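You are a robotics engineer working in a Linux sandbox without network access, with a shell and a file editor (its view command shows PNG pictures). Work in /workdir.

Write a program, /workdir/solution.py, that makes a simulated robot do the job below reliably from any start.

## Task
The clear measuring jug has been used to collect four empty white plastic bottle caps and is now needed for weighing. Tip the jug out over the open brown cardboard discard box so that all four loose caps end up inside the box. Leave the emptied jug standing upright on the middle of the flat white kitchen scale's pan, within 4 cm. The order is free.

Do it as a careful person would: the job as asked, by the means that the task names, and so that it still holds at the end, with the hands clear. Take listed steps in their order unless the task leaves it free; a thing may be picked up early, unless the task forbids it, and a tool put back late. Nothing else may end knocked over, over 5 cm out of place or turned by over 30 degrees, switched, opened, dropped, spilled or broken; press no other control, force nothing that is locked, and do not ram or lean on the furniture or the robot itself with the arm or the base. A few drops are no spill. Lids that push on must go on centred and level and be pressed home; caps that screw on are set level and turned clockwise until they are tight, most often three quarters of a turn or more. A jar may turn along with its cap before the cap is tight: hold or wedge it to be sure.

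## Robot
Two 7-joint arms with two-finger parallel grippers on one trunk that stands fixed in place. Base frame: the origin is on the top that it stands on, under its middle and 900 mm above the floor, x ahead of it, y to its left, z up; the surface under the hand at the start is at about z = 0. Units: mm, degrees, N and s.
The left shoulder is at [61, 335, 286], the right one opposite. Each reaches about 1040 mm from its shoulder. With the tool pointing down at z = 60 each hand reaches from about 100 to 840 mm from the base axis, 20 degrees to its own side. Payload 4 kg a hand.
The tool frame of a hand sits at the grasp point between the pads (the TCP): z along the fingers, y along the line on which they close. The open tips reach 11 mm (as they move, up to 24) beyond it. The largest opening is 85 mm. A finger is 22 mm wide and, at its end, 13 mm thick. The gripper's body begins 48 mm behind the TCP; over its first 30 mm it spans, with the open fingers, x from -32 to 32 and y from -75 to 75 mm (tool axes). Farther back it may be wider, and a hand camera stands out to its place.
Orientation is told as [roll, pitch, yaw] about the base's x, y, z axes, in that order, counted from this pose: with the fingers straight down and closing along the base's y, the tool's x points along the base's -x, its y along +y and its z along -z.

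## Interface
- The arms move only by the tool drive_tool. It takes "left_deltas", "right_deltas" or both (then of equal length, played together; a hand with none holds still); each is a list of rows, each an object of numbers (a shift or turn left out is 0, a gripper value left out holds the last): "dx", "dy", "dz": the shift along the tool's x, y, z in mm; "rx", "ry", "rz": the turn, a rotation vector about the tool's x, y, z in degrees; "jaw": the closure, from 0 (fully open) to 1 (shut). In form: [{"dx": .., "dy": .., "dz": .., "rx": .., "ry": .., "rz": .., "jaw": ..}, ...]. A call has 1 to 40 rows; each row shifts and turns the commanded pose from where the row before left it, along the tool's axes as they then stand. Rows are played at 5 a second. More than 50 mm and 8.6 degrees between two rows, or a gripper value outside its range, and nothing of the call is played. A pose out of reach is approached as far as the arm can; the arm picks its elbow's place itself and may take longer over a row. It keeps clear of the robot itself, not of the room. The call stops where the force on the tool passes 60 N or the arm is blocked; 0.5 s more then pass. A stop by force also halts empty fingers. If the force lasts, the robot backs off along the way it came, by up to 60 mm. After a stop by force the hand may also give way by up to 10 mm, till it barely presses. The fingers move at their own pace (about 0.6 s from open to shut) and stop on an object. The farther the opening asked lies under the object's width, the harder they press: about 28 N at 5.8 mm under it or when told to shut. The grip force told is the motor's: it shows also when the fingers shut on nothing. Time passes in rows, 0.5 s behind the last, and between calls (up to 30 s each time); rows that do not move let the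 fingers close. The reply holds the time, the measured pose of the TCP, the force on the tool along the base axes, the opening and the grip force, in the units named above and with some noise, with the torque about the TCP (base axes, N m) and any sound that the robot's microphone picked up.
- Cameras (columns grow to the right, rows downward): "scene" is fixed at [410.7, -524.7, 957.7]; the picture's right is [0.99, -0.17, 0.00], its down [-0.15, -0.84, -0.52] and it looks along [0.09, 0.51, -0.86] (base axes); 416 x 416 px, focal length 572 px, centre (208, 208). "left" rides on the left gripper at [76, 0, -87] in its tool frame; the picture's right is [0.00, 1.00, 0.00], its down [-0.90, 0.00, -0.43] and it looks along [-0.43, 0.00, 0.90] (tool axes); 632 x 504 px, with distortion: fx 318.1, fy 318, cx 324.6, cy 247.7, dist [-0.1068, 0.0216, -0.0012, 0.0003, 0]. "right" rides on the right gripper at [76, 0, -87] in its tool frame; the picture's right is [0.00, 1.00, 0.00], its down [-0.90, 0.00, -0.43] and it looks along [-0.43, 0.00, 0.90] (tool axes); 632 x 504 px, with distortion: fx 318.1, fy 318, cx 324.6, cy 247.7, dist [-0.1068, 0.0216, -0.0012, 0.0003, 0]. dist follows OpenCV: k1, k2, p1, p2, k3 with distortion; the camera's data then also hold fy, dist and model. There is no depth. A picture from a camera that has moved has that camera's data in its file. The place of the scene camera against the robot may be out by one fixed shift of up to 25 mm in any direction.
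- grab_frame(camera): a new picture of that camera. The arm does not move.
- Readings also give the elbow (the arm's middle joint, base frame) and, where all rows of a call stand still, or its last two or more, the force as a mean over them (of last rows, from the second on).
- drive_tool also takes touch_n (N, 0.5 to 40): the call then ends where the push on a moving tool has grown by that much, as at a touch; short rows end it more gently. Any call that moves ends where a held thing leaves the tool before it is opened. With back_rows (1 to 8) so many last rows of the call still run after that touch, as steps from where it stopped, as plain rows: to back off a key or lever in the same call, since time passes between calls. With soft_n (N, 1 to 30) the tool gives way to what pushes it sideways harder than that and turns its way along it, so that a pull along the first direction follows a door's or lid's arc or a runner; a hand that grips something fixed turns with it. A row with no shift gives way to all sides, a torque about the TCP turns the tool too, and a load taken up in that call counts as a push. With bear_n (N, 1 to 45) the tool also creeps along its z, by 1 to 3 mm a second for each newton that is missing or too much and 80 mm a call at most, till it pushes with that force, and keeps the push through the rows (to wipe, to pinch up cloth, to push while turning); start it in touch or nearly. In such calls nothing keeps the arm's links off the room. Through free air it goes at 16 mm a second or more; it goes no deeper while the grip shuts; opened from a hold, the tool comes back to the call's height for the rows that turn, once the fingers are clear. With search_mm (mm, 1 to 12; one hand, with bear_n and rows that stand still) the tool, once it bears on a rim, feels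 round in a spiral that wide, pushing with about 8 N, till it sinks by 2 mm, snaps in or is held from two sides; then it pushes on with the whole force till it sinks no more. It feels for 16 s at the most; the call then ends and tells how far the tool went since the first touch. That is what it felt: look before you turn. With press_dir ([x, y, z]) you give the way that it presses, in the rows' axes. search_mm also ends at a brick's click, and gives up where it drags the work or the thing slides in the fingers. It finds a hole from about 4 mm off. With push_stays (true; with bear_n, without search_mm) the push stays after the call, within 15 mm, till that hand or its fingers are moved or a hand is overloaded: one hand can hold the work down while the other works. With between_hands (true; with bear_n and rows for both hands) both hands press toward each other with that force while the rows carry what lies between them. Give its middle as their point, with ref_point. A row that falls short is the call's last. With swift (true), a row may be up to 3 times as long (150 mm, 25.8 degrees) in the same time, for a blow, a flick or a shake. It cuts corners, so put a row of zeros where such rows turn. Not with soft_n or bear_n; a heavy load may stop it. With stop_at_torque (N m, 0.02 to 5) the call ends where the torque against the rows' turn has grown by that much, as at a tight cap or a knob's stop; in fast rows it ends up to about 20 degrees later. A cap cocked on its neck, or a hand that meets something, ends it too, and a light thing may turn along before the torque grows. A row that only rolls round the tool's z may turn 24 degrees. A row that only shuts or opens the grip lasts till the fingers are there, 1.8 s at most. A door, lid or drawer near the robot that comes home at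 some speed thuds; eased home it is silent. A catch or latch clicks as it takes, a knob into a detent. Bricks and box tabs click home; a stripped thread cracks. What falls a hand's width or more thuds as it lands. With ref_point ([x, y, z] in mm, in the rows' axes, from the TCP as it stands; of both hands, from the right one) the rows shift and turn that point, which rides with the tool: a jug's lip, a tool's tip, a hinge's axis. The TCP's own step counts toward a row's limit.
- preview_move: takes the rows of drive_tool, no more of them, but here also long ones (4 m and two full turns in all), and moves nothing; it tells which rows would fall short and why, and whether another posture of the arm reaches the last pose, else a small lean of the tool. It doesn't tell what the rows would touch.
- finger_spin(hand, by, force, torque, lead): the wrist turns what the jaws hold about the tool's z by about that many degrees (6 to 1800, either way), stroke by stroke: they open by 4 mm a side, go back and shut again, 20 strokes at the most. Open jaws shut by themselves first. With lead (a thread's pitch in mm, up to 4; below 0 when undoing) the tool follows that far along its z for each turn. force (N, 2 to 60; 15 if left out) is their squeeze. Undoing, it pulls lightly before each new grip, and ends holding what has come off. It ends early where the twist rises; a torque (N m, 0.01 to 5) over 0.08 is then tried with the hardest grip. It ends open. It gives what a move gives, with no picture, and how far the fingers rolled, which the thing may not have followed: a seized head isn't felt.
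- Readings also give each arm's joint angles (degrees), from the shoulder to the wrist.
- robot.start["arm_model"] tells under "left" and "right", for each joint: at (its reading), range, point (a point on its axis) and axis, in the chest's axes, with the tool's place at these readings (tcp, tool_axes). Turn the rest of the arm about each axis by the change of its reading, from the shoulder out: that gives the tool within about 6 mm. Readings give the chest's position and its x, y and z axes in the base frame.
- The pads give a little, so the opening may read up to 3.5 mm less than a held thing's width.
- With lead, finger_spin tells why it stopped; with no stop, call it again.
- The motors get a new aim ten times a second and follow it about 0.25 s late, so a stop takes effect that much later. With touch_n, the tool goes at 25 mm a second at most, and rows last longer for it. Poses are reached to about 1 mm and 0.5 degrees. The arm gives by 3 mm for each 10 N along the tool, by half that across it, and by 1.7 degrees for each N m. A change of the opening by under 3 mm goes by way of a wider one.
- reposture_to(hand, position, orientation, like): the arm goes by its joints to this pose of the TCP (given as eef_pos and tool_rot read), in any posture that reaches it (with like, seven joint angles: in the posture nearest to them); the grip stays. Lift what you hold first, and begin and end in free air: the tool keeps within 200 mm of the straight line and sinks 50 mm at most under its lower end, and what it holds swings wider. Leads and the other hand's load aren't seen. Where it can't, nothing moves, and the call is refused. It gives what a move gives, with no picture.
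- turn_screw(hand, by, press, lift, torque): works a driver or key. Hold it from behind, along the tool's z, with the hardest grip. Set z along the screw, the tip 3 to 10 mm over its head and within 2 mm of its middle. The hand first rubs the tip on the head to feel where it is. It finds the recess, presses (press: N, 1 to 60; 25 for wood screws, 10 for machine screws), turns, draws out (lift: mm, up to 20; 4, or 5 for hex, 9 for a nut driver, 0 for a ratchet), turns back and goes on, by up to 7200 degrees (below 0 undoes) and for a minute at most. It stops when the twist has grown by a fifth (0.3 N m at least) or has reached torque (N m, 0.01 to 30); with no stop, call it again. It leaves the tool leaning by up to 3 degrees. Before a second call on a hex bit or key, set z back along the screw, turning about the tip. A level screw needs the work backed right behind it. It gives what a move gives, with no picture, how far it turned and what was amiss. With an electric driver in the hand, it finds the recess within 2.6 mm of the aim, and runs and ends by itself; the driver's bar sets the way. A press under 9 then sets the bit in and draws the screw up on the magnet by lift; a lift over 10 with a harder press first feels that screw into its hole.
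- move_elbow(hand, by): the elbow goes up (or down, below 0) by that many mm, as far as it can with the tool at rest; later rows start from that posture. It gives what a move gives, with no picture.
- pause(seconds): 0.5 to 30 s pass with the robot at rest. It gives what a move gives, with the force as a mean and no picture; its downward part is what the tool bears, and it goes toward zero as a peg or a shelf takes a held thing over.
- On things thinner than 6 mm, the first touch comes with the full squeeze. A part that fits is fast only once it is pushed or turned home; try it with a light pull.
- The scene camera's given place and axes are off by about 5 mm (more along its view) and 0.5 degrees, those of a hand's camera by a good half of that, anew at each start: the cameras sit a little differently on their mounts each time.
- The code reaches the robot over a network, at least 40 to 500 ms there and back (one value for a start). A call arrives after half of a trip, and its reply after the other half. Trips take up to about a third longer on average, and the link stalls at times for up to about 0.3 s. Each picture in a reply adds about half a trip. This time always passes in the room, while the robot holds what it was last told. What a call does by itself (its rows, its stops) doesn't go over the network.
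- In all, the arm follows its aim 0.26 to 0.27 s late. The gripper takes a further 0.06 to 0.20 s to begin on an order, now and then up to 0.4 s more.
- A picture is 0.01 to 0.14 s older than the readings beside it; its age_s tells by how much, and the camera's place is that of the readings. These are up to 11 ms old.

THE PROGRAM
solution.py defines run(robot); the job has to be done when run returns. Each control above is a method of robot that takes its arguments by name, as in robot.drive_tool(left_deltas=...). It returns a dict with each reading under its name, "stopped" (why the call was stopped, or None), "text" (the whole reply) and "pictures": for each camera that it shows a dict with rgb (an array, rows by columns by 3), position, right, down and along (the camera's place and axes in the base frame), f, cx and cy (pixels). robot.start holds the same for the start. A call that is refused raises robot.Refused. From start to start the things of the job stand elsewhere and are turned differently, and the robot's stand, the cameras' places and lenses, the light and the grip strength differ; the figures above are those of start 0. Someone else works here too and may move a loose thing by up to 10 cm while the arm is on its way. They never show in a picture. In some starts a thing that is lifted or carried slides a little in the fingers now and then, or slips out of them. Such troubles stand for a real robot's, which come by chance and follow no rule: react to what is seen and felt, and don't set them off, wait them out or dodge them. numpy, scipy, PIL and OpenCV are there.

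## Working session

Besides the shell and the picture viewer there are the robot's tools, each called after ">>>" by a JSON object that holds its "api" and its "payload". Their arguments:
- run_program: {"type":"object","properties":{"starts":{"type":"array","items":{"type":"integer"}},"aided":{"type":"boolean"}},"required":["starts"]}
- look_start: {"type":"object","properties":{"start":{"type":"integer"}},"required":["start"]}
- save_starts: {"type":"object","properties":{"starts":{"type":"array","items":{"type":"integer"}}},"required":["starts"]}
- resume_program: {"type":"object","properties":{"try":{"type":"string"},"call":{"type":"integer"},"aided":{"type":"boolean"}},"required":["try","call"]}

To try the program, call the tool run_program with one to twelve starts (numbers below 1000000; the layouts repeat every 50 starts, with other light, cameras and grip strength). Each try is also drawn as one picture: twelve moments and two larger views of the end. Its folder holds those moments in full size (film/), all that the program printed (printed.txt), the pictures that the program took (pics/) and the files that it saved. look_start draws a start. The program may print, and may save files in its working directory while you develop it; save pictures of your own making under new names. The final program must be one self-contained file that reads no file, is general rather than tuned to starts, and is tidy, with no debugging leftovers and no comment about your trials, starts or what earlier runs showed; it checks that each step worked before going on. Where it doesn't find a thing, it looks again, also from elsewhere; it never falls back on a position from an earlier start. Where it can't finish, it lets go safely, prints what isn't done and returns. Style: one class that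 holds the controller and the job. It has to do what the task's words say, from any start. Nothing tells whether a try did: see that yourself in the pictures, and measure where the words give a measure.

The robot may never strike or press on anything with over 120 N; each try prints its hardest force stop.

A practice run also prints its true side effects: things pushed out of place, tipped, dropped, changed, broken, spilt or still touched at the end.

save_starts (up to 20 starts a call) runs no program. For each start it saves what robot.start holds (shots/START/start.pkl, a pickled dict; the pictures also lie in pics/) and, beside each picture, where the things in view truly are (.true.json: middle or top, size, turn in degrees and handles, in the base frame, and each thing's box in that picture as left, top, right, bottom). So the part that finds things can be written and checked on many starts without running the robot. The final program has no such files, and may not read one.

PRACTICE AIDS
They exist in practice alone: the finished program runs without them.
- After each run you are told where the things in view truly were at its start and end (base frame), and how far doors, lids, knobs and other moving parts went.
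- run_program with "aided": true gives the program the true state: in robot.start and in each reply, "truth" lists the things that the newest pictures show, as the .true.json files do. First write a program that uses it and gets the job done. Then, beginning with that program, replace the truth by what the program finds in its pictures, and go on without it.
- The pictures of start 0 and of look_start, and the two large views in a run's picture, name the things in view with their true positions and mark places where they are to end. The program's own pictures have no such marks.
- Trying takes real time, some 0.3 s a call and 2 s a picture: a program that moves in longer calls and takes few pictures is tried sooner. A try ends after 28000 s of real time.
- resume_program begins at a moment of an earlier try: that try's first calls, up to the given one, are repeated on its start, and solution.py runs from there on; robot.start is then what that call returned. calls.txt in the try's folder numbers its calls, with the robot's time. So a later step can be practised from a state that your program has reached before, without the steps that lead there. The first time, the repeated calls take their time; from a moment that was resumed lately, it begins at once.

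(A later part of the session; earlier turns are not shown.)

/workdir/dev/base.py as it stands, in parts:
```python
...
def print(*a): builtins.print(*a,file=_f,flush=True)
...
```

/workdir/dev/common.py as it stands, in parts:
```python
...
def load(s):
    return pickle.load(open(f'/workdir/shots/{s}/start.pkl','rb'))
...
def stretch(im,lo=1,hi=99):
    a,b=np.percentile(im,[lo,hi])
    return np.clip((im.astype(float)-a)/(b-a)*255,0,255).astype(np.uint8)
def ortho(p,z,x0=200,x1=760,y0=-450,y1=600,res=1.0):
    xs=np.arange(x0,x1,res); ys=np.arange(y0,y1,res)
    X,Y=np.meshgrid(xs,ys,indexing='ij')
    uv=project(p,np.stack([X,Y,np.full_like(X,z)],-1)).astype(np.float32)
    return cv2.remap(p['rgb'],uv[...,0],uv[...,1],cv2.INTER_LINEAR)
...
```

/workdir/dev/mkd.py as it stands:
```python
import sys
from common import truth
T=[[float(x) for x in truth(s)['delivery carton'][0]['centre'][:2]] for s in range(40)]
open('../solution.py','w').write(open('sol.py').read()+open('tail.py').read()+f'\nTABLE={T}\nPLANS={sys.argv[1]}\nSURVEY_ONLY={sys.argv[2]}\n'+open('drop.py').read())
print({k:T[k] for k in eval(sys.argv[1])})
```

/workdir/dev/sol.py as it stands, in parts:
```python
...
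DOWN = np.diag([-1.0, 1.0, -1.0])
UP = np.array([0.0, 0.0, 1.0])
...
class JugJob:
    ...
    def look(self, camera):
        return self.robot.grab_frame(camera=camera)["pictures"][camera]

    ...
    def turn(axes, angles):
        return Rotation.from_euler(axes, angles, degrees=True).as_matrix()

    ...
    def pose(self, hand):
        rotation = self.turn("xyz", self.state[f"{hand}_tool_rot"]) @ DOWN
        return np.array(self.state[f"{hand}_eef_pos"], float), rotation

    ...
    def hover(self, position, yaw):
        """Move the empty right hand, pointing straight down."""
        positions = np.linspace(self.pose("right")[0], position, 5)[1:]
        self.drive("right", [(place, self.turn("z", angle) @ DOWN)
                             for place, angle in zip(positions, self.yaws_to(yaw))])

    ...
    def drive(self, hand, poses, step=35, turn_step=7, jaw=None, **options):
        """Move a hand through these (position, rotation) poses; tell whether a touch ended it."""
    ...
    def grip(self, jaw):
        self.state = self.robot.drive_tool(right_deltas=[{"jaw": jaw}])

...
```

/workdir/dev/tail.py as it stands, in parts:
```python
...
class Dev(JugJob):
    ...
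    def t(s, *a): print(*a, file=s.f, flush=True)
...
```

>>> {"api": "run_program", "payload": {"starts": [90000,90001,90002,90003,90004,90005,90006,90007,90008,90009,90010,90011], "aided": true}}

```text
start 90000: the program ran to its end; ended at 49 s after 31 calls; force stops 0; side effects: jug tipped; picture: runs/031_start90000/film.png
truly, at the start (base frame, mm): measuring jug middle [557.0, -64.0, 73.0], turned -171.0 degrees; delivery carton middle [369.0, 186.0, 75.0], turned -92.0 degrees; kitchen scale pan top [448.0, -255.0, 18.0], turned -90.0 degrees; bottle cap middle [587.0, -40.0, 12.0], turned -79.0 degrees; bottle cap middle [593.0, -78.0, 12.0], turned -83.0 degrees; bottle cap middle [548.0, -46.0, 12.0], turned -83.0 degrees; bottle cap middle [555.0, -84.0, 12.0], turned -80.0 degrees; bottle cap middle [445.0, 425.0, 196.0], turned -80.0 degrees; bottle cap middle [444.0, -403.0, 190.0], turned -93.0 degrees; bottle cap middle [515.0, -397.0, 190.0], turned -90.0 degrees; bottle cap middle [524.0, 428.0, 196.0], turned -110.0 degrees; clear ticket flap middle [233.0, 45.0, -3.0], turned to -0.0 degrees (shut 0.0, open 105.0); price ticket middle [270.0, 27.0, -25.0], turned -90.0 degrees
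truly, at the end (base frame, mm): measuring jug middle [572.0, -187.0, 57.0], turned 173.0 degrees; delivery carton middle [369.0, 186.0, 75.0], turned -92.0 degrees; kitchen scale pan top [448.0, -255.0, 18.0], turned -90.0 degrees; bottle cap middle [569.0, -196.0, 20.0], turned 18.0 degrees; bottle cap middle [587.0, -161.0, 16.0], turned 37.0 degrees; bottle cap middle [570.0, -131.0, 36.0], turned -8.0 degrees; bottle cap middle [607.0, -135.0, 27.0], turned 174.0 degrees; green power key middle [345.0, 596.0, 320.0], slid to -0.0 (shut 0.0, open 4.0); bottle cap middle [445.0, 425.0, 196.0], turned -80.0 degrees; bottle cap middle [440.0, 512.0, 196.0], turned -95.0 degrees; bottle cap middle [524.0, 428.0, 196.0], turned -110.0 degrees; bottle cap middle [520.0, 515.0, 196.0], turned -75.0 degrees; bottle cap middle [444.0, -403.0, 190.0], turned -93.0 degrees; bottle cap middle [515.0, -397.0, 190.0], turned -90.0 degrees
truly, parts that move: clear ticket flap turns from 0 (shut) to 105 (open) degrees: -0 at the start, -0 to -0 on the way, -0 at the end; green power key slides from 0 (shut) to 4 (open) mm: -0 at the start, -0 to -0 on the way, -0 at the end; kitchen scale tare button slides from 0 (shut) to 2 (open) mm: -0 at the start, -0 to -0 on the way, -0 at the end
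layout 0 drop ('pick_up', 2, 0.5)
Setback: the jug's wall is not between the fingers

start 90001: the program ran to its end; ended at 79 s after 35 calls; force stops 0; side effects: jug tipped; jug was dropped, not set down; picture: runs/031_start90001/film.png
truly, at the start (base frame, mm): measuring jug middle [436.0, 70.0, 73.0], turned -168.0 degrees; delivery carton middle [428.0, 297.0, 75.0], turned -178.0 degrees; kitchen scale pan top [448.0, -205.0, 18.0], turned -90.0 degrees; bottle cap middle [465.0, 96.0, 12.0], turned -77.0 degrees; bottle cap middle [473.0, 58.0, 12.0], turned -80.0 degrees; bottle cap middle [427.0, 88.0, 12.0], turned -80.0 degrees; bottle cap middle [435.0, 50.0, 12.0], turned -77.0 degrees; bottle cap middle [445.0, 475.0, 196.0], turned -80.0 degrees; bottle cap middle [444.0, -353.0, 190.0], turned -93.0 degrees; bottle cap middle [515.0, -347.0, 190.0], turned -90.0 degrees; bottle cap middle [524.0, 478.0, 196.0], turned -110.0 degrees; bottle cap middle [588.0, -356.0, 190.0], turned -88.0 degrees; kitchen scale middle [430.0, -205.0, 9.0], turned -90.0 degrees; bottle cap middle [440.0, 562.0, 196.0], turned -95.0 degrees; kitchen scale tare button middle [344.0, -260.0, 19.0], slid to -0.0 (shut 0.0, open 2.0); clear ticket flap middle [233.0, 95.0, -3.0], turned to -0.0 degrees (shut 0.0, open 105.0)
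truly, at the end (base frame, mm): measuring jug middle [342.0, -74.0, 61.0], turned -47.0 degrees; delivery carton middle [428.0, 297.0, 75.0], turned -178.0 degrees; kitchen scale pan top [448.0, -205.0, 18.0], turned -90.0 degrees; bottle cap middle [352.0, -31.0, 17.0], turned 176.0 degrees; bottle cap middle [301.0, -48.0, 31.0], turned -160.0 degrees; bottle cap middle [328.0, -74.0, 16.0], turned 177.0 degrees; bottle cap middle [244.0, -109.0, 8.0], turned 137.0 degrees; green power key middle [345.0, 646.0, 320.0], slid to -0.0 (shut 0.0, open 4.0); bottle cap middle [445.0, 475.0, 196.0], turned -80.0 degrees; bottle cap middle [444.0, -353.0, 190.0], turned -93.0 degrees; bottle cap middle [515.0, -347.0, 190.0], turned -90.0 degrees; bottle cap middle [524.0, 478.0, 196.0], turned -110.0 degrees; bottle cap middle [440.0, 562.0, 196.0], turned -95.0 degrees; bottle cap middle [588.0, -356.0, 190.0], turned -88.0 degrees
truly, parts that move: kitchen scale tare button slides from 0 (shut) to 2 (open) mm: -0 at the start, -0 to -0 on the way, -0 at the end; clear ticket flap turns from 0 (shut) to 105 (open) degrees: -0 at the start, -0 to -0 on the way, -0 at the end; green power key slides from 0 (shut) to 4 (open) mm: -0 at the start, -0 to -0 on the way, -0 at the end
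layout 3 drop ('pour', 2, 0.5)
Setback: the jug's wall is not between the fingers

start 90002: the program ran to its end; ended at 60 s after 32 calls; force stops 0; side effects: jug tipped; jug was dropped, not set down; picture: runs/031_start90002/film.png
truly, at the start (base frame, mm): measuring jug middle [364.0, 13.0, 73.0], turned 3.0 degrees; delivery carton middle [462.0, 248.0, 75.0], turned -90.0 degrees; kitchen scale pan top [448.0, -205.0, 18.0], turned -90.0 degrees; bottle cap middle [331.0, -9.0, 12.0], turned 94.0 degrees; bottle cap middle [329.0, 31.0, 12.0], turned 91.0 degrees; bottle cap middle [370.0, -7.0, 12.0], turned 91.0 degrees; bottle cap middle [368.0, 32.0, 12.0], turned 94.0 degrees; bottle cap middle [444.0, -353.0, 190.0], turned -93.0 degrees; bottle cap middle [445.0, 475.0, 196.0], turned -80.0 degrees; bottle cap middle [515.0, -347.0, 190.0], turned -90.0 degrees; bottle cap middle [524.0, 478.0, 196.0], turned -110.0 degrees; bottle cap middle [588.0, -356.0, 190.0], turned -88.0 degrees; kitchen scale middle [430.0, -205.0, 9.0], turned -90.0 degrees; clear ticket flap middle [233.0, 95.0, -3.0], turned to -0.0 degrees (shut 0.0, open 105.0); kitchen scale tare button middle [344.0, -260.0, 19.0], slid to -0.0 (shut 0.0, open 2.0); green tea bottle middle [444.0, -353.0, 97.0], turned -93.0 degrees
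truly, at the end (base frame, mm): measuring jug middle [288.0, 60.0, 48.0], turned -145.0 degrees; delivery carton middle [463.0, 254.0, 75.0], turned -91.0 degrees; kitchen scale pan top [448.0, -205.0, 18.0], turned -90.0 degrees; bottle cap middle [296.0, 73.0, 15.0], turned -172.0 degrees; bottle cap middle [251.0, 157.0, 8.0], turned -68.0 degrees; bottle cap middle [317.0, 38.0, 16.0], turned 168.0 degrees; bottle cap middle [272.0, 105.0, 15.0], turned 83.0 degrees; green power key middle [345.0, 646.0, 320.0], slid to -0.0 (shut 0.0, open 4.0); bottle cap middle [445.0, 475.0, 196.0], turned -80.0 degrees; bottle cap middle [444.0, -353.0, 190.0], turned -93.0 degrees; bottle cap middle [515.0, -347.0, 190.0], turned -90.0 degrees; bottle cap middle [524.0, 478.0, 196.0], turned -110.0 degrees; bottle cap middle [440.0, 562.0, 196.0], turned -95.0 degrees; bottle cap middle [588.0, -356.0, 190.0], turned -88.0 degrees
truly, parts that move: clear ticket flap turns from 0 (shut) to 105 (open) degrees: -0 at the start, -0 to -0 on the way, -0 at the end; kitchen scale tare button slides from 0 (shut) to 2 (open) mm: -0 at the start, -0 to -0 on the way, -0 at the end; green power key slides from 0 (shut) to 4 (open) mm: -0 at the start, -0 to -0 on the way, -0 at the end
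layout 2 drop ('pour', 1, 0.8)
Setback: the jug's wall is not between the fingers

start 90003: the program ran to its end; ended at 74 s after 35 calls; force stops 0; side effects: jug was dropped, not set down; picture: runs/031_start90003/film.png
truly, at the start (base frame, mm): measuring jug middle [370.0, 7.0, 73.0], turned 3.0 degrees; delivery carton middle [432.0, 299.0, 75.0], turned -88.0 degrees; kitchen scale pan top [398.0, -155.0, 18.0], turned -90.0 degrees; bottle cap middle [337.0, -15.0, 12.0], turned 94.0 degrees; bottle cap middle [335.0, 25.0, 12.0], turned 91.0 degrees; bottle cap middle [376.0, -13.0, 12.0], turned 91.0 degrees; bottle cap middle [374.0, 26.0, 12.0], turned 94.0 degrees; bottle cap middle [394.0, -303.0, 190.0], turned -93.0 degrees; bottle cap middle [465.0, -297.0, 190.0], turned -90.0 degrees; bottle cap middle [538.0, -306.0, 190.0], turned -88.0 degrees; bottle cap middle [392.0, -402.0, 190.0], turned -92.0 degrees; bottle cap middle [395.0, 525.0, 196.0], turned -80.0 degrees; bottle cap middle [465.0, -404.0, 190.0], turned -89.0 degrees; green tea bottle middle [394.0, -303.0, 97.0], turned -93.0 degrees; bottle cap middle [474.0, 528.0, 196.0], turned -110.0 degrees; bottle cap middle [539.0, -405.0, 190.0], turned -91.0 degrees
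truly, at the end (base frame, mm): measuring jug middle [398.0, 75.0, 73.0], turned -175.0 degrees; delivery carton middle [429.0, 324.0, 75.0], turned -93.0 degrees; kitchen scale pan top [398.0, -155.0, 18.0], turned -90.0 degrees; bottle cap middle [429.0, 98.0, 12.0], turned -85.0 degrees; bottle cap middle [433.0, 59.0, 12.0], turned -89.0 degrees; bottle cap middle [391.0, 94.0, 12.0], turned -90.0 degrees; bottle cap middle [395.0, 55.0, 12.0], turned -73.0 degrees; bottle cap middle [465.0, -297.0, 190.0], turned -90.0 degrees; bottle cap middle [394.0, -303.0, 190.0], turned -93.0 degrees; bottle cap middle [538.0, -306.0, 190.0], turned -88.0 degrees; bottle cap middle [395.0, 525.0, 196.0], turned -80.0 degrees; green power key middle [295.0, 696.0, 320.0], slid to -0.0 (shut 0.0, open 4.0); bottle cap middle [474.0, 528.0, 196.0], turned -110.0 degrees; kitchen scale middle [380.0, -155.0, 9.0], turned -90.0 degrees; green tea bottle middle [465.0, -297.0, 97.0], turned -90.0 degrees; bottle cap middle [392.0, -402.0, 190.0], turned -92.0 degrees
truly, parts that move: green power key slides from 0 (shut) to 4 (open) mm: -0 at the start, -0 to -0 on the way, -0 at the end; kitchen scale tare button slides from 0 (shut) to 2 (open) mm: -0 at the start, -0 to -0 on the way, -0 at the end; clear ticket flap turns from 0 (shut) to 105 (open) degrees: -0 at the start, -0 to -0 on the way, -0 at the end
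layout 3 drop ('pour', 2, 0.5)
Setback: the jug's wall is not between the fingers

start 90004: the program ran to its end; ended at 90 s after 53 calls; force stops 0; side effects: none; picture: runs/031_start90004/film.png
truly, at the start (base frame, mm): measuring jug middle [508.0, 69.0, 73.0], turned -178.0 degrees; delivery carton middle [512.0, 298.0, 75.0], turned -90.0 degrees; kitchen scale pan top [498.0, -155.0, 18.0], turned -90.0 degrees; bottle cap middle [541.0, 90.0, 12.0], turned -86.0 degrees; bottle cap middle [543.0, 51.0, 12.0], turned -89.0 degrees; bottle cap middle [502.0, 89.0, 12.0], turned -89.0 degrees; bottle cap middle [504.0, 50.0, 12.0], turned -87.0 degrees; bottle cap middle [494.0, -303.0, 190.0], turned -93.0 degrees; bottle cap middle [565.0, -297.0, 190.0], turned -90.0 degrees; bottle cap middle [492.0, -402.0, 190.0], turned -92.0 degrees; bottle cap middle [638.0, -306.0, 190.0], turned -88.0 degrees; green tea bottle middle [494.0, -303.0, 97.0], turned -93.0 degrees; kitchen scale tare button middle [394.0, -210.0, 19.0], slid to -0.0 (shut 0.0, open 2.0); kitchen scale middle [480.0, -155.0, 9.0], turned -90.0 degrees; bottle cap middle [565.0, -404.0, 190.0], turned -89.0 degrees; green tea bottle middle [565.0, -297.0, 97.0], turned -90.0 degrees
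truly, at the end (base frame, mm): measuring jug middle [524.0, -155.0, 91.0], turned 5.0 degrees; delivery carton middle [512.0, 298.0, 75.0], turned -90.0 degrees; kitchen scale pan top [498.0, -155.0, 18.0], turned -90.0 degrees; bottle cap middle [556.0, 200.0, 25.0], turned -94.0 degrees; bottle cap middle [460.0, 316.0, 14.0], turned -15.0 degrees; bottle cap middle [568.0, 257.0, 14.0], turned -43.0 degrees; bottle cap middle [582.0, 206.0, 25.0], turned -84.0 degrees; bottle cap middle [494.0, -303.0, 190.0], turned -93.0 degrees; bottle cap middle [565.0, -297.0, 190.0], turned -90.0 degrees; bottle cap middle [638.0, -306.0, 190.0], turned -88.0 degrees; kitchen scale middle [480.0, -155.0, 9.0], turned -90.0 degrees; green tea bottle middle [494.0, -303.0, 97.0], turned -93.0 degrees; green tea bottle middle [565.0, -297.0, 97.0], turned -90.0 degrees; bottle cap middle [492.0, -402.0, 190.0], turned -92.0 degrees; green tea bottle middle [638.0, -306.0, 97.0], turned -88.0 degrees; kitchen scale tare button middle [394.0, -210.0, 19.0], slid to -0.0 (shut 0.0, open 2.0)
truly, parts that move: kitchen scale tare button slides from 0 (shut) to 2 (open) mm: -0 at the start, -0 to -0 on the way, -0 at the end; green power key slides from 0 (shut) to 4 (open) mm: -0 at the start, -0 to -0 on the way, -0 at the end; clear ticket flap turns from 0 (shut) to 105 (open) degrees: -0 at the start, -0 to -0 on the way, -0 at the end
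layout 4 drop ('pour', 3, 0.6)
Setback: the right hand fell short of its aim
Done: the four caps are in the box and the empty jug stands on the scale.

start 90005: the program ran to its end; ended at 93 s after 45 calls; force stops 0; side effects: none; picture: runs/031_start90005/film.png
truly, at the start (base frame, mm): measuring jug middle [429.0, 0.0, 73.0], turned -12.0 degrees; delivery carton middle [442.0, 242.0, 75.0], turned 86.0 degrees; kitchen scale pan top [448.0, -205.0, 18.0], turned -90.0 degrees; bottle cap middle [392.0, -12.0, 12.0], turned 79.0 degrees; bottle cap middle [400.0, 26.0, 12.0], turned 76.0 degrees; bottle cap middle [430.0, -20.0, 12.0], turned 76.0 degrees; bottle cap middle [438.0, 18.0, 12.0], turned 79.0 degrees; bottle cap middle [444.0, -353.0, 190.0], turned -93.0 degrees; bottle cap middle [515.0, -347.0, 190.0], turned -90.0 degrees; bottle cap middle [588.0, -356.0, 190.0], turned -88.0 degrees; bottle cap middle [442.0, -452.0, 190.0], turned -92.0 degrees; bottle cap middle [445.0, 475.0, 196.0], turned -80.0 degrees; green tea bottle middle [444.0, -353.0, 97.0], turned -93.0 degrees; kitchen scale tare button middle [344.0, -260.0, 19.0], slid to -0.0 (shut 0.0, open 2.0); kitchen scale middle [430.0, -205.0, 9.0], turned -90.0 degrees; bottle cap middle [515.0, -454.0, 190.0], turned -89.0 degrees
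truly, at the end (base frame, mm): measuring jug middle [435.0, -203.0, 91.0], turned -174.0 degrees; delivery carton middle [442.0, 242.0, 75.0], turned 86.0 degrees; kitchen scale pan top [448.0, -205.0, 18.0], turned -90.0 degrees; bottle cap middle [472.0, 157.0, 14.0], turned 92.0 degrees; bottle cap middle [421.0, 259.0, 14.0], turned 37.0 degrees; bottle cap middle [372.0, 147.0, 25.0], turned 33.0 degrees; bottle cap middle [378.0, 239.0, 14.0], turned 133.0 degrees; bottle cap middle [444.0, -353.0, 190.0], turned -93.0 degrees; bottle cap middle [515.0, -347.0, 190.0], turned -90.0 degrees; bottle cap middle [588.0, -356.0, 190.0], turned -88.0 degrees; kitchen scale middle [430.0, -205.0, 9.0], turned -90.0 degrees; green tea bottle middle [444.0, -353.0, 97.0], turned -93.0 degrees; green tea bottle middle [515.0, -347.0, 97.0], turned -90.0 degrees; kitchen scale tare button middle [344.0, -260.0, 19.0], slid to -0.0 (shut 0.0, open 2.0); green tea bottle middle [588.0, -356.0, 97.0], turned -88.0 degrees; green power key middle [345.0, 646.0, 320.0], slid to -0.0 (shut 0.0, open 4.0)
truly, parts that move: kitchen scale tare button slides from 0 (shut) to 2 (open) mm: -0 at the start, -0 to -0 on the way, -0 at the end; green power key slides from 0 (shut) to 4 (open) mm: -0 at the start, -0 to -0 on the way, -0 at the end; clear ticket flap turns from 0 (shut) to 105 (open) degrees: -0 at the start, -0 to -0 on the way, -0 at the end
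layout 5 drop ('pour', 5, 0.8)
Done: the four caps are in the box and the empty jug stands on the scale.

start 90006: the program ran to its end; ended at 110 s after 58 calls; force stops 0; side effects: none; picture: runs/031_start90006/film.png
truly, at the start (base frame, mm): measuring jug middle [560.0, 0.0, 73.0], turned 12.0 degrees; delivery carton middle [512.0, 248.0, 75.0], turned -90.0 degrees; kitchen scale pan top [498.0, -205.0, 18.0], turned -90.0 degrees; bottle cap middle [531.0, -26.0, 12.0], turned 104.0 degrees; bottle cap middle [523.0, 12.0, 12.0], turned 100.0 degrees; bottle cap middle [569.0, -18.0, 12.0], turned 100.0 degrees; bottle cap middle [561.0, 20.0, 12.0], turned 103.0 degrees; bottle cap middle [494.0, -353.0, 190.0], turned -93.0 degrees; bottle cap middle [565.0, -347.0, 190.0], turned -90.0 degrees; bottle cap middle [495.0, 475.0, 196.0], turned -80.0 degrees; clear ticket flap middle [283.0, 95.0, -3.0], turned to -0.0 degrees (shut 0.0, open 105.0); kitchen scale tare button middle [394.0, -260.0, 19.0], slid to -0.0 (shut 0.0, open 2.0); kitchen scale middle [480.0, -205.0, 9.0], turned -90.0 degrees; green tea bottle middle [494.0, -353.0, 97.0], turned -93.0 degrees; bottle cap middle [638.0, -356.0, 190.0], turned -88.0 degrees; bottle cap middle [492.0, -452.0, 190.0], turned -92.0 degrees
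truly, at the end (base frame, mm): measuring jug middle [486.0, -202.0, 91.0], turned -180.0 degrees; delivery carton middle [512.0, 248.0, 75.0], turned -90.0 degrees; kitchen scale pan top [498.0, -205.0, 18.0], turned -90.0 degrees; bottle cap middle [567.0, 203.0, 14.0], turned -53.0 degrees; bottle cap middle [454.0, 181.0, 14.0], turned 124.0 degrees; bottle cap middle [443.0, 349.0, 25.0], turned 87.0 degrees; bottle cap middle [468.0, 218.0, 14.0], turned 38.0 degrees; bottle cap middle [494.0, -353.0, 190.0], turned -93.0 degrees; bottle cap middle [565.0, -347.0, 190.0], turned -90.0 degrees; bottle cap middle [638.0, -356.0, 190.0], turned -88.0 degrees; kitchen scale middle [480.0, -205.0, 9.0], turned -90.0 degrees; green tea bottle middle [494.0, -353.0, 97.0], turned -93.0 degrees; green tea bottle middle [565.0, -347.0, 97.0], turned -90.0 degrees; kitchen scale tare button middle [394.0, -260.0, 19.0], slid to -0.0 (shut 0.0, open 2.0); green tea bottle middle [638.0, -356.0, 97.0], turned -88.0 degrees; green tea bottle middle [492.0, -452.0, 97.0], turned -92.0 degrees
truly, parts that move: clear ticket flap turns from 0 (shut) to 105 (open) degrees: -0 at the start, -0 to -0 on the way, -0 at the end; kitchen scale tare button slides from 0 (shut) to 2 (open) mm: -0 at the start, -0 to -0 on the way, -0 at the end; green power key slides from 0 (shut) to 4 (open) mm: -0 at the start, -0 to -0 on the way, -0 at the end
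layout 6 drop ('withdraw', 1, 0.7)
Setback: the right hand fell short of its aim
Done: the four caps are in the box and the empty jug stands on the scale.

start 90007: the program ran to its end; ended at 95 s after 43 calls; force stops 0; side effects: jug was dropped, not set down; picture: runs/031_start90007/film.png
truly, at the start (base frame, mm): measuring jug middle [435.0, -15.0, 73.0], turned 180.0 degrees; delivery carton middle [408.0, 238.0, 75.0], turned -118.0 degrees; kitchen scale pan top [448.0, -205.0, 18.0], turned -90.0 degrees; bottle cap middle [469.0, 5.0, 12.0], turned -89.0 degrees; bottle cap middle [469.0, -35.0, 12.0], turned -92.0 degrees; bottle cap middle [430.0, 4.0, 12.0], turned -92.0 degrees; bottle cap middle [430.0, -35.0, 12.0], turned -89.0 degrees; bottle cap middle [444.0, -353.0, 190.0], turned -93.0 degrees; bottle cap middle [515.0, -347.0, 190.0], turned -90.0 degrees; bottle cap middle [445.0, 475.0, 196.0], turned -80.0 degrees; bottle cap middle [442.0, -452.0, 190.0], turned -92.0 degrees; bottle cap middle [524.0, 478.0, 196.0], turned -110.0 degrees; clear ticket flap middle [233.0, 95.0, -3.0], turned to -0.0 degrees (shut 0.0, open 105.0); bottle cap middle [515.0, -454.0, 190.0], turned -89.0 degrees; green tea bottle middle [444.0, -353.0, 97.0], turned -93.0 degrees; price ticket middle [270.0, 77.0, -25.0], turned -90.0 degrees
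truly, at the end (base frame, mm): measuring jug middle [403.0, 33.0, 73.0], turned 14.0 degrees; delivery carton middle [413.0, 252.0, 75.0], turned -115.0 degrees; kitchen scale pan top [448.0, -205.0, 18.0], turned -90.0 degrees; bottle cap middle [445.0, 174.0, 14.0], turned -77.0 degrees; bottle cap middle [481.0, 247.0, 14.0], turned 77.0 degrees; bottle cap middle [400.0, 229.0, 14.0], turned -177.0 degrees; bottle cap middle [432.0, 144.0, 23.0], turned 169.0 degrees; green power key middle [345.0, 646.0, 320.0], slid to -0.0 (shut 0.0, open 4.0); bottle cap middle [445.0, 475.0, 196.0], turned -80.0 degrees; bottle cap middle [444.0, -353.0, 190.0], turned -93.0 degrees; bottle cap middle [515.0, -347.0, 190.0], turned -90.0 degrees; bottle cap middle [524.0, 478.0, 196.0], turned -110.0 degrees; bottle cap middle [440.0, 562.0, 196.0], turned -95.0 degrees; bottle cap middle [588.0, -356.0, 190.0], turned -88.0 degrees
truly, parts that move: clear ticket flap turns from 0 (shut) to 105 (open) degrees: -0 at the start, -0 to -0 on the way, -0 at the end; green power key slides from 0 (shut) to 4 (open) mm: -0 at the start, -0 to -0 on the way, -0 at the end; kitchen scale tare button slides from 0 (shut) to 2 (open) mm: -0 at the start, -0 to -0 on the way, -0 at the end
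layout 7 drop ('withdraw', 2, 0.6)
Setback: the jug's wall is not between the fingers

start 90008: the program ran to its end; ended at 101 s after 44 calls; force stops 0; side effects: jug tipped; jug was dropped, not set down; picture: runs/031_start90008/film.png
truly, at the start (base frame, mm): measuring jug middle [497.0, -29.0, 73.0], turned 173.0 degrees; delivery carton middle [417.0, 287.0, 75.0], turned -176.0 degrees; kitchen scale pan top [448.0, -205.0, 18.0], turned -90.0 degrees; bottle cap middle [534.0, -14.0, 12.0], turned -96.0 degrees; bottle cap middle [529.0, -53.0, 12.0], turned -99.0 degrees; bottle cap middle [495.0, -9.0, 12.0], turned -99.0 degrees; bottle cap middle [490.0, -48.0, 12.0], turned -96.0 degrees; bottle cap middle [444.0, -353.0, 190.0], turned -93.0 degrees; bottle cap middle [515.0, -347.0, 190.0], turned -90.0 degrees; bottle cap middle [445.0, 475.0, 196.0], turned -80.0 degrees; bottle cap middle [442.0, -452.0, 190.0], turned -92.0 degrees; green tea bottle middle [444.0, -353.0, 97.0], turned -93.0 degrees; bottle cap middle [524.0, 478.0, 196.0], turned -110.0 degrees; bottle cap middle [515.0, -454.0, 190.0], turned -89.0 degrees; clear ticket flap middle [233.0, 95.0, -3.0], turned to -0.0 degrees (shut 0.0, open 105.0); kitchen scale tare button middle [344.0, -260.0, 19.0], slid to -0.0 (shut 0.0, open 2.0)
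truly, at the end (base frame, mm): measuring jug middle [443.0, 110.0, 48.0], turned 5.0 degrees; delivery carton middle [417.0, 287.0, 75.0], turned -176.0 degrees; kitchen scale pan top [448.0, -205.0, 18.0], turned -90.0 degrees; bottle cap middle [446.0, 299.0, 24.0], turned 43.0 degrees; bottle cap middle [401.0, 221.0, 14.0], turned -34.0 degrees; bottle cap middle [334.0, 219.0, 14.0], turned -169.0 degrees; bottle cap middle [423.0, 320.0, 14.0], turned -93.0 degrees; green power key middle [345.0, 646.0, 320.0], slid to -0.0 (shut 0.0, open 4.0); bottle cap middle [445.0, 475.0, 196.0], turned -80.0 degrees; bottle cap middle [444.0, -353.0, 190.0], turned -93.0 degrees; bottle cap middle [515.0, -347.0, 190.0], turned -90.0 degrees; bottle cap middle [524.0, 478.0, 196.0], turned -110.0 degrees; bottle cap middle [440.0, 562.0, 196.0], turned -95.0 degrees; bottle cap middle [588.0, -356.0, 190.0], turned -88.0 degrees
truly, parts that move: clear ticket flap turns from 0 (shut) to 105 (open) degrees: -0 at the start, -0 to -0 on the way, -0 at the end; kitchen scale tare button slides from 0 (shut) to 2 (open) mm: -0 at the start, -0 to -0 on the way, -0 at the end; green power key slides from 0 (shut) to 4 (open) mm: -0 at the start, -0 to -0 on the way, -0 at the end
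layout 8 drop ('check_pour', 1, 0.2)
Setback: the jug's wall is not between the fingers

start 90009: the program ran to its end; ended at 84 s after 44 calls; force stops 0; side effects: jug tipped; jug was dropped, not set down; picture: runs/031_start90009/film.png
truly, at the start (base frame, mm): measuring jug middle [413.0, -65.0, 73.0], turned 3.0 degrees; delivery carton middle [536.0, 209.0, 75.0], turned 171.0 degrees; kitchen scale pan top [498.0, -255.0, 18.0], turned -90.0 degrees; bottle cap middle [380.0, -87.0, 12.0], turned 94.0 degrees; bottle cap middle [378.0, -47.0, 12.0], turned 91.0 degrees; bottle cap middle [419.0, -85.0, 12.0], turned 91.0 degrees; bottle cap middle [417.0, -46.0, 12.0], turned 94.0 degrees; bottle cap middle [494.0, -403.0, 190.0], turned -93.0 degrees; bottle cap middle [565.0, -397.0, 190.0], turned -90.0 degrees; bottle cap middle [495.0, 425.0, 196.0], turned -80.0 degrees
truly, at the end (base frame, mm): measuring jug middle [437.0, -34.0, 48.0], turned 179.0 degrees; delivery carton middle [536.0, 209.0, 75.0], turned 171.0 degrees; kitchen scale pan top [498.0, -255.0, 18.0], turned -90.0 degrees; bottle cap middle [439.0, 202.0, 14.0], turned -149.0 degrees; bottle cap middle [497.0, 186.0, 14.0], turned 152.0 degrees; bottle cap middle [525.0, 155.0, 14.0], turned 105.0 degrees; bottle cap middle [626.0, 123.0, 25.0], turned 158.0 degrees; green power key middle [395.0, 596.0, 320.0], slid to -0.0 (shut 0.0, open 4.0); bottle cap middle [495.0, 425.0, 196.0], turned -80.0 degrees; bottle cap middle [490.0, 512.0, 196.0], turned -95.0 degrees; bottle cap middle [574.0, 428.0, 196.0], turned -110.0 degrees; bottle cap middle [494.0, -403.0, 190.0], turned -93.0 degrees
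truly, parts that move: green power key slides from 0 (shut) to 4 (open) mm: -0 at the start, -0 to -0 on the way, -0 at the end; kitchen scale tare button slides from 0 (shut) to 2 (open) mm: -0 at the start, -0 to -0 on the way, -0 at the end; clear ticket flap turns from 0 (shut) to 105 (open) degrees: -0 at the start, -0 to -0 on the way, -0 at the end
layout 9 drop ('check_pour', 1, 0.7)
Setback: the jug's wall is not between the fingers

start 90010: the program ran to its end; ended at 87 s after 49 calls; force stops 0; side effects: jug tipped; jug was dropped, not set down; picture: runs/031_start90010/film.png
truly, at the start (base frame, mm): measuring jug middle [401.0, -40.0, 73.0], turned 0.0 degrees; delivery carton middle [487.0, 212.0, 75.0], turned 23.0 degrees; kitchen scale pan top [448.0, -205.0, 18.0], turned -90.0 degrees; bottle cap middle [367.0, -60.0, 12.0], turned 92.0 degrees; bottle cap middle [366.0, -21.0, 12.0], turned 89.0 degrees; bottle cap middle [406.0, -59.0, 12.0], turned 89.0 degrees; bottle cap middle [405.0, -20.0, 12.0], turned 91.0 degrees; bottle cap middle [444.0, -353.0, 190.0], turned -93.0 degrees; bottle cap middle [515.0, -347.0, 190.0], turned -90.0 degrees; bottle cap middle [588.0, -356.0, 190.0], turned -88.0 degrees; bottle cap middle [442.0, -452.0, 190.0], turned -92.0 degrees; bottle cap middle [445.0, 475.0, 196.0], turned -80.0 degrees; green tea bottle middle [444.0, -353.0, 97.0], turned -93.0 degrees; bottle cap middle [515.0, -454.0, 190.0], turned -89.0 degrees; kitchen scale tare button middle [344.0, -260.0, 19.0], slid to -0.0 (shut 0.0, open 2.0); kitchen scale middle [430.0, -205.0, 9.0], turned -90.0 degrees
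truly, at the end (base frame, mm): measuring jug middle [413.0, 7.0, 48.0], turned -180.0 degrees; delivery carton middle [487.0, 213.0, 75.0], turned 23.0 degrees; kitchen scale pan top [448.0, -205.0, 18.0], turned -90.0 degrees; bottle cap middle [418.0, 110.0, 25.0], turned 21.0 degrees; bottle cap middle [453.0, 166.0, 14.0], turned -150.0 degrees; bottle cap middle [492.0, 166.0, 14.0], turned -21.0 degrees; bottle cap middle [522.0, 222.0, 14.0], turned 39.0 degrees; green power key middle [345.0, 646.0, 320.0], slid to -0.0 (shut 0.0, open 4.0); bottle cap middle [445.0, 475.0, 196.0], turned -80.0 degrees; bottle cap middle [444.0, -353.0, 190.0], turned -93.0 degrees; bottle cap middle [515.0, -347.0, 190.0], turned -90.0 degrees; bottle cap middle [524.0, 478.0, 196.0], turned -110.0 degrees; bottle cap middle [440.0, 562.0, 196.0], turned -95.0 degrees; bottle cap middle [588.0, -356.0, 190.0], turned -88.0 degrees
truly, parts that move: kitchen scale tare button slides from 0 (shut) to 2 (open) mm: -0 at the start, -0 to -0 on the way, -0 at the end; green power key slides from 0 (shut) to 4 (open) mm: -0 at the start, -0 to -0 on the way, -0 at the end; clear ticket flap turns from 0 (shut) to 105 (open) degrees: -0 at the start, -0 to -0 on the way, -0 at the end
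layout 10 drop ('put_on_scale', 1, 1)
Setback: the jug's wall is not between the fingers

start 90011: the program ran to its end; ended at 93 s after 53 calls; force stops 0; side effects: jug tipped; jug was dropped, not set down; picture: runs/031_start90011/film.png
truly, at the start (base frame, mm): measuring jug middle [324.0, -8.0, 73.0], turned 154.0 degrees; delivery carton middle [357.0, 262.0, 75.0], turned 95.0 degrees; kitchen scale pan top [398.0, -205.0, 18.0], turned -90.0 degrees; bottle cap middle [363.0, -5.0, 12.0], turned -114.0 degrees; bottle cap middle [346.0, -40.0, 12.0], turned -117.0 degrees; bottle cap middle [328.0, 12.0, 12.0], turned -117.0 degrees; bottle cap middle [311.0, -23.0, 12.0], turned -115.0 degrees; bottle cap middle [394.0, -353.0, 190.0], turned -93.0 degrees; bottle cap middle [465.0, -347.0, 190.0], turned -90.0 degrees; bottle cap middle [538.0, -356.0, 190.0], turned -88.0 degrees; bottle cap middle [395.0, 475.0, 196.0], turned -80.0 degrees; bottle cap middle [392.0, -452.0, 190.0], turned -92.0 degrees; green tea bottle middle [394.0, -353.0, 97.0], turned -93.0 degrees; kitchen scale middle [380.0, -205.0, 9.0], turned -90.0 degrees; green tea bottle middle [465.0, -347.0, 97.0], turned -90.0 degrees; bottle cap middle [474.0, 478.0, 196.0], turned -110.0 degrees
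truly, at the end (base frame, mm): measuring jug middle [444.0, -27.0, 48.0], turned 5.0 degrees; delivery carton middle [357.0, 262.0, 75.0], turned 95.0 degrees; kitchen scale pan top [398.0, -205.0, 18.0], turned -90.0 degrees; bottle cap middle [424.0, 164.0, 25.0], turned -43.0 degrees; bottle cap middle [345.0, 157.0, 14.0], turned 63.0 degrees; bottle cap middle [326.0, 192.0, 25.0], turned 96.0 degrees; bottle cap middle [376.0, 272.0, 14.0], turned -104.0 degrees; green power key middle [295.0, 646.0, 320.0], slid to -0.0 (shut 0.0, open 4.0); bottle cap middle [395.0, 475.0, 196.0], turned -80.0 degrees; bottle cap middle [465.0, -347.0, 190.0], turned -90.0 degrees; bottle cap middle [394.0, -353.0, 190.0], turned -93.0 degrees; bottle cap middle [474.0, 478.0, 196.0], turned -110.0 degrees; bottle cap middle [538.0, -356.0, 190.0], turned -88.0 degrees; bottle cap middle [390.0, 562.0, 196.0], turned -95.0 degrees; bottle cap middle [470.0, 565.0, 196.0], turned -75.0 degrees; bottle cap middle [554.0, 482.0, 196.0], turned -60.0 degrees
truly, parts that move: green power key slides from 0 (shut) to 4 (open) mm: -0 at the start, -0 to -0 on the way, -0 at the end; kitchen scale tare button slides from 0 (shut) to 2 (open) mm: -0 at the start, -0 to -0 on the way, -0 at the end; clear ticket flap turns from 0 (shut) to 105 (open) degrees: -0 at the start, -0 to -0 on the way, -0 at the end
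layout 11 drop ('put_on_scale', 3, 0.5)
Setback: the jug's wall is not between the fingers
```

```bash
cd /workdir/dev; cat > t31.py <<'E'
from common import *
ims=[]
for s in (0,1,2,8,9,10,11):
    L=pickle.load(open(f'../runs/031_start{90000+s}/looks.pkl','rb'))
    w,c,p,T=L[-4]
    for l in L[-4:]:
        j=[t for t in l[3] or [] if t['name']=='measuring jug']
        if j: print(s,{k:v for k,v in j[0].items() if k!='box'}); break
    o=stretch(ortho(p,50,200,720,-330,330,1.3),0.5,99.7)[::-1,::-1].copy()
    cv2.putText(o,str(s),(3,20),0,0.7,(255,0,0),2); ims.append(o)
while len(ims)%3: ims.append(ims[0]*0)
cv2.imwrite('z.png',np.vstack([np.hstack(ims[i:i+3]) for i in range(0,len(ims),3)])[:,:,::-1])
E
python t31.py; grep -h -A1 DROP ../runs/031_*/trace.txt | grep -v DROP | cut -c1-150
```

```text
0 {'name': 'measuring jug', 'centre': [572.0, -187.0, 57.0], 'size': [173.0, 120.0, 145.0], 'yaw': 173.0, 'tilt': 85, 'foot_top_z': [-15.0, 129.0], 'handles': [[492.0, -184.0, 64.0]]}
1 {'name': 'measuring jug', 'centre': [342.0, -74.0, 61.0], 'size': [173.0, 120.0, 145.0], 'yaw': -47.0, 'tilt': 86, 'foot_top_z': [-35.0, 158.0], 'handles': [[386.0, -131.0, 97.0]]}
2 {'name': 'measuring jug', 'centre': [288.0, 60.0, 48.0], 'size': [173.0, 120.0, 145.0], 'yaw': -145.0, 'tilt': 86, 'foot_top_z': [-49.0, 146.0], 'handles': [[225.0, 24.0, 13.0]]}
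8 {'name': 'measuring jug', 'centre': [443.0, 110.0, 48.0], 'size': [173.0, 120.0, 145.0], 'yaw': 5.0, 'tilt': 86, 'foot_top_z': [-49.0, 146.0], 'handles': [[514.0, 123.0, 13.0]]}
9 {'name': 'measuring jug', 'centre': [437.0, -34.0, 48.0], 'size': [173.0, 120.0, 145.0], 'yaw': 179.0, 'tilt': 86, 'foot_top_z': [-49.0, 146.0], 'handles': [[365.0, -26.0, 13.0]]}
10 {'name': 'measuring jug', 'centre': [413.0, 7.0, 48.0], 'size': [173.0, 120.0, 145.0], 'yaw': -180.0, 'tilt': 86, 'foot_top_z': [-49.0, 146.0], 'handles': [[341.0, 14.0, 13.0]]}
11 {'name': 'measuring jug', 'centre': [444.0, -27.0, 48.0], 'size': [173.0, 120.0, 145.0], 'yaw': 5.0, 'tilt': 86, 'foot_top_z': [-49.0, 146.0], 'handles': [[516.0, -14.0, 13.0]]}
play<pick_up r t 33.4 [582, -118, 272] Fz 0.3 w 0.0 26.2 q [13, 37, -14, 61, 4, 82, 166] el 620
--
play<pour r t 48.7 [404, 8, 354] Fz -0.4 w 0.1 24.0 q [32, 8, 13, 106, -51, 57, 0] el 703
--
play<pour r t 38.4 [380, 8, 305] Fz -0.7 w 0.1 35.1 q [59, 23, 16, 78, -3, 81, -22] el 671
--
play<pour r t 46.2 [404, 9, 354] Fz -0.1 w 0.1 17.4 q [34, 8, 15, 106, -51, 58, 1] el 703
--
play<pour r t 44.9 [490, 304, 382] Fz -0.8 w 4.1 24.1 q [45, 36, 8, 80, -93, 46, 18] el 625
--
play<pour r t 59.9 [439, 258, 317] Fz 0.3 w 4.3 38.8 q [41, 61, 1, 100, -140, 100, 77] el 488
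--
play<withdraw r t 63.7 [437, 93, 383] Fz -0.6 w 5.0 7.5 q [26, 21, 9, 114, -98, 66, 43] el 679
--
play<withdraw r t 68.7 [405, 11, 324] Fz -0.3 w 0.1 30.0 q [41, 16, 6, 86, -15, 68, -36] el 689
--
play<check_pour r t 73.3 [445, -81, 308] Fz 0.6 w 0.2 19.4 q [48, 23, 20, 78, -4, 82, -34] el 672
--
play<check_pour r t 62.6 [497, -163, 305] Fz 0.0 w 0.0 21.7 q [35, 24, 19, 77, -4, 82, -22] el 670
--
play<put_on_scale r t 66.3 [444, -109, 305] Fz 1.2 w 0.2 30.4 q [45, 21, 19, 82, -3, 80, -31] el 678
--
play<put_on_scale r t 70.7 [398, -152, 171] Fz 0.9 w 0.0 26.3 q [45, 22, 20, 108, -5, 54, -29] el 678
```

View /workdir/dev/z.png

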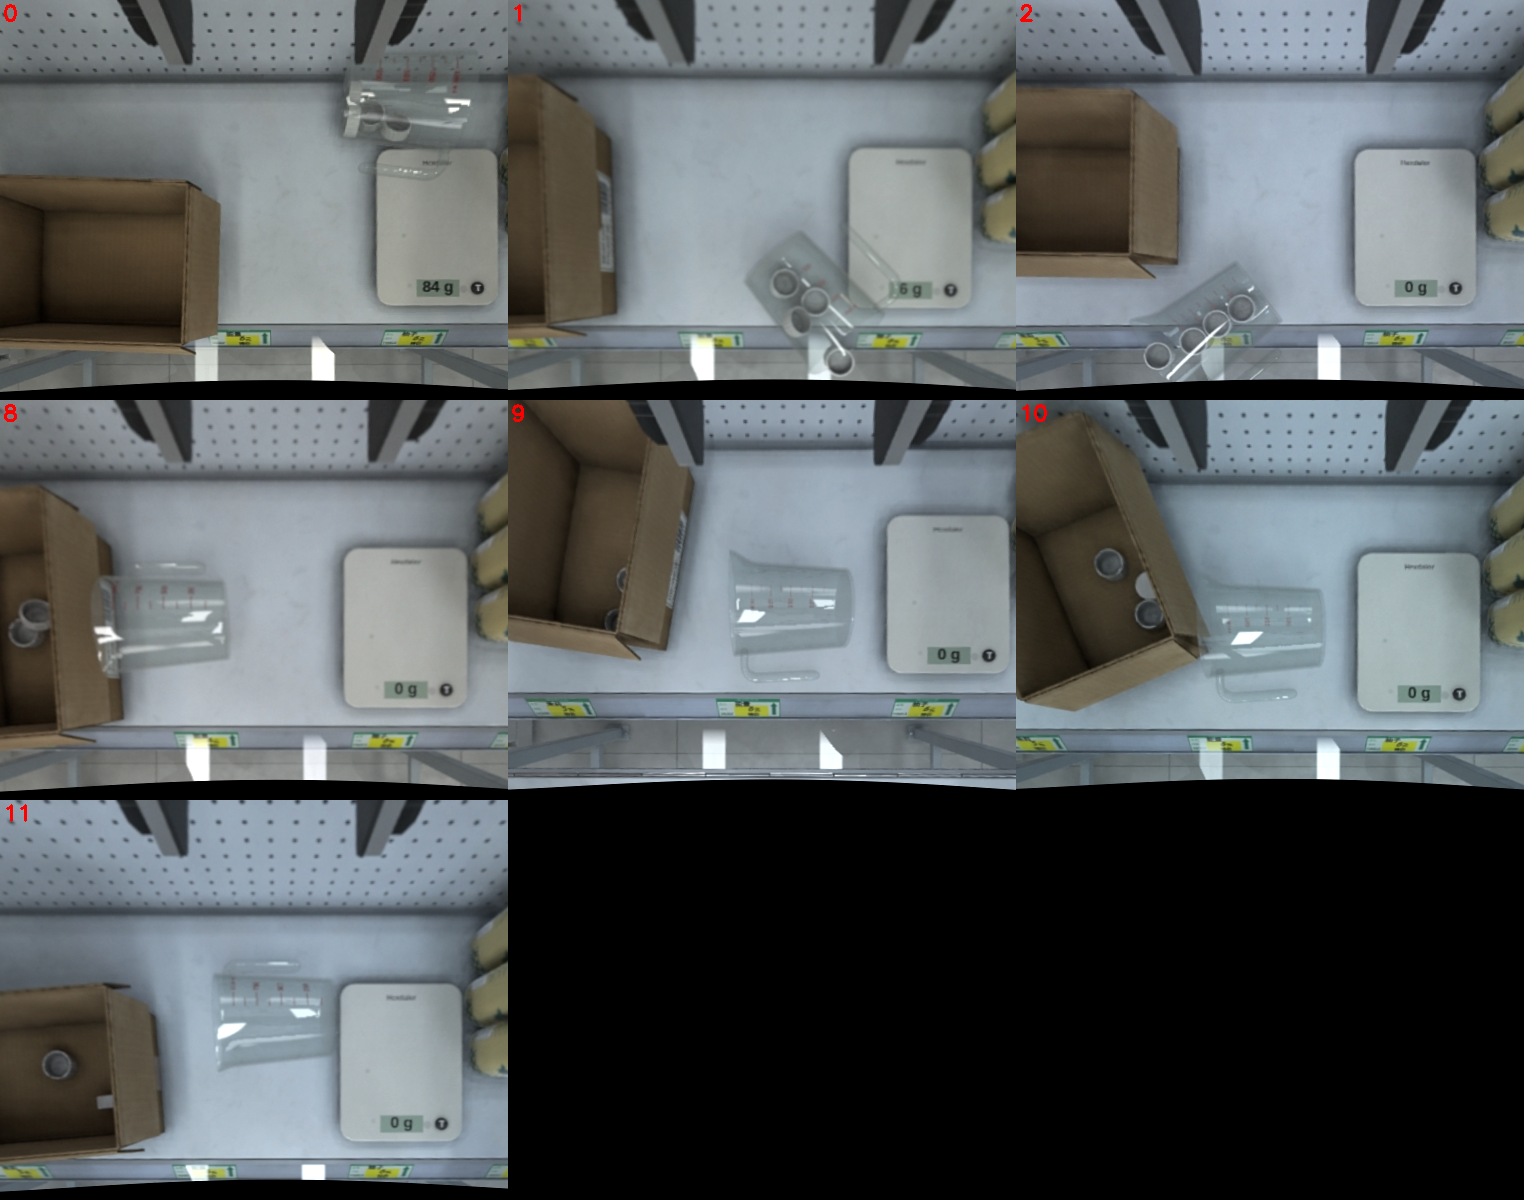

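```bash
cd /workdir/dev
cat xs.py | head -40; cat kin.py | head -50; tail -3 ../runs/031_start90009/calls.txt
cat > xr.py <<'E'

class X(Dev):
    def go(s):
        mid = np.array([450, -35.4, 0]); h = 85.6
        R = s.turn('z', h)
        foot = mid - R @ [72.5, 0, 0]
        g = foot + R @ [35, 0, 0]
        s.hover(g + 300 * UP, h - 180); s.look('right')
        tool = s.turn('z', h - 180) @ DOWN
        s.drive('right', [(g + 125 * UP, tool)], jaw=0.0); s.look('right')
        s.drive('right', [(g + 80 * UP, tool)], step=4, touch_n=4); s.look('right')
        p = s.pose('right')[0]
        s.grip(1.0); s.look('right')
        s.drive('right', [(p + 15 * UP, tool)], step=5); s.look('right')
        s.drive('right', [(p + 60 * UP, tool)], step=10); s.look('right')
        for tilt in (30, 65):
            t2 = s.turn('zyz', [-h, -tilt, h]) @ tool
            s.drive('right', [(p + 60 * UP, t2)], turn_step=5); s.look('right')
        s.drive('right', [(p - 40 * UP, t2)], step=4, touch_n=3); s.look('right')
        s.grip(0.0); s.look('right')
        p = s.pose('right')[0]
        s.drive('right', [(p - t2[:, 2] * 50, t2)], step=6); s.look('right')
        s.drive('right', [(p - t2[:, 2] * 50 + 220 * UP, t2)]); s.look('right')
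def run(robot):
    j = X(robot)
    try: j.go()
    finally: pickle.dump(j.log, open('looks.pkl', 'wb'))
E
cat sol.py tail.py xr.py > ../solution.py
```

```text
ORDER = ['roll', 'swift', 'tilt', 'side']
def run(robot):
    j = JugJob(robot); j.holding = True
    j.box = Box(np.array([471.6, 218.4, 0]), np.array([260, 180.]), 85)
    def rep(tag):
        r = j.state
        print(tag, r['time_s'], r['right_eef_pos'], np.round(r['right_joint angles']).astype(int).tolist(), 'el', r['right_elbow'][2], 'w', r['right_width'], 'THUD' if 'thud' in r['text'] else '')
    j.state = robot.pause(seconds=1); rep('pause')
    for o in ORDER:
        if o == 'roll':
            m, t = j.pouring_pose(POUR_TILT)
            for a in (30, -30, 0):
                j.reach([(m, t @ j.turn('z', a))]); rep(f'roll{a}')
        if o == 'swift':
            j.play('right', [{'dz': 60 * w} for w in (0, 1, -1, 1, -1, 1, -1, 0, 0, 0)], swift=True); rep(o)
        if o == 'side':
            j.play('right', [{'dx': 30 * w} for w in (0, 1, -1, 1, -1, 1, -1, 0, 0, 0)]); rep(o)
        if o == 'tilt':
            j.reach([j.pouring_pose(t) for t in (130, 140)], turn_step=3); rep(o)
            j.play('right', [{'dz': 30 * w} for w in (0, 1, -1, 1, -1, 1, -1, 0, 0, 0)]); rep('tiltshake')
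            j.reach([j.pouring_pose(t) for t in (130, 122)], turn_step=3); rep(o)
    j.withdraw(); rep('back')
from common import *
from scipy.spatial.transform import Rotation as Rot
M=load(0)['arm_model']; CH=np.array([0,0,286.])
def fk(hand,q):
    m=M[hand]; R=np.eye(3); t=np.zeros(3); pts=[]; axs=[]
    for a,p,d in zip(m['axis'],m['point'],np.radians(np.array(q)-m['at'])):
        a=np.array(a); a=a/np.linalg.norm(a); p=np.array(p)
        pts.append(R@p+t+CH); axs.append(R@a)
        Q=Rot.from_rotvec(a*d).as_matrix()
        t=t+R@(p-Q@p); R=R@Q
    return R@np.array(m['tcp'])+t+CH, R@np.array(m['tool_axes']).T, np.array(pts), np.array(axs)
def ik(hand,q,p,R,n=60):
    q=np.array(q,float); rg=np.array(M[hand]['range'])
    for _ in range(n):
        p0,R0,pts,axs=fk(hand,q)
        e=np.r_[(p-p0)/300,Rot.from_matrix(R@R0.T).as_rotvec()]
        if np.linalg.norm(e)<1e-4: break
        J=np.vstack([np.cross(axs,p0-pts).T/300,axs.T])
        dq=J.T@np.linalg.solve(J@J.T+1e-3*np.eye(6),e)
        dq*=min(1,0.3/np.abs(dq).max())
        q=np.clip(q+np.degrees(dq),rg[:,0],rg[:,1])
    return q,np.linalg.norm(e)
R0=np.diag([-1.,1,-1])
def rz(a): return Rot.from_euler('z',a,degrees=True).as_matrix()
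def ry(a): return Rot.from_euler('y',a,degrees=True).as_matrix()
def rx(a): return Rot.from_euler('x',a,degrees=True).as_matrix()
if __name__=='__main__':
    np.set_printoptions(precision=0,suppress=True,linewidth=200)
    hand='right'
    for box in [(450,240),(370,170),(520,300)]:
      for az in (55,90):
        q=np.array(M[hand]['at']); p,R,_,_=fk(hand,q)
        # tool yaw so that tool y or -y points along az
        yaw=az-90-180
        tgt=np.array([box[0]-0*np.cos(np.radians(az)),box[1],380])
        for s in np.linspace(0,1,30):
            q,e=ik(hand,q,p+(tgt-p)*s,rz(yaw*s)@R0)
        print('box',box,'az',az,q,round(e,3))
        h=np.array([np.cos(np.radians(az)),np.sin(np.radians(az)),0])
        for t in np.arange(0,136,5):
            R=rz(az)@ry(-t)@rz(-az)@rz(yaw)@R0
            q,e=ik(hand,q,tgt+[0,0,-40*t/135]-h*t/135*40,R)
            if t%15==0 and t>40: _,_,pts,_=fk(hand,q); print('  ',t,q,round(e,3),'elbow',pts[3],'wrist',pts[5])
def swivel_ik(hand,p,R,sw):
    """posture with the elbow swung by sw degrees (0 = up, + = outward for the right arm), wrist branch j6>0"""
    sh=np.array([60,-330 if hand=='right' else 330,286.]); w=p-309.5*R[:,2]
    d=w-sh; L=np.linalg.norm(d); n=d/L
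    if L>730: return None
    a=(421**2-314.5**2+L*L)/(2*L); r=np.sqrt(421**2-a*a)
    up=np.array([0,0,1.])-n*n[2]; up/=np.linalg.norm(up); side=np.cross(n,up)
42 81.8 s reposture_to
43 81.9 s grab_frame
44 83.6 s reposture_to
```

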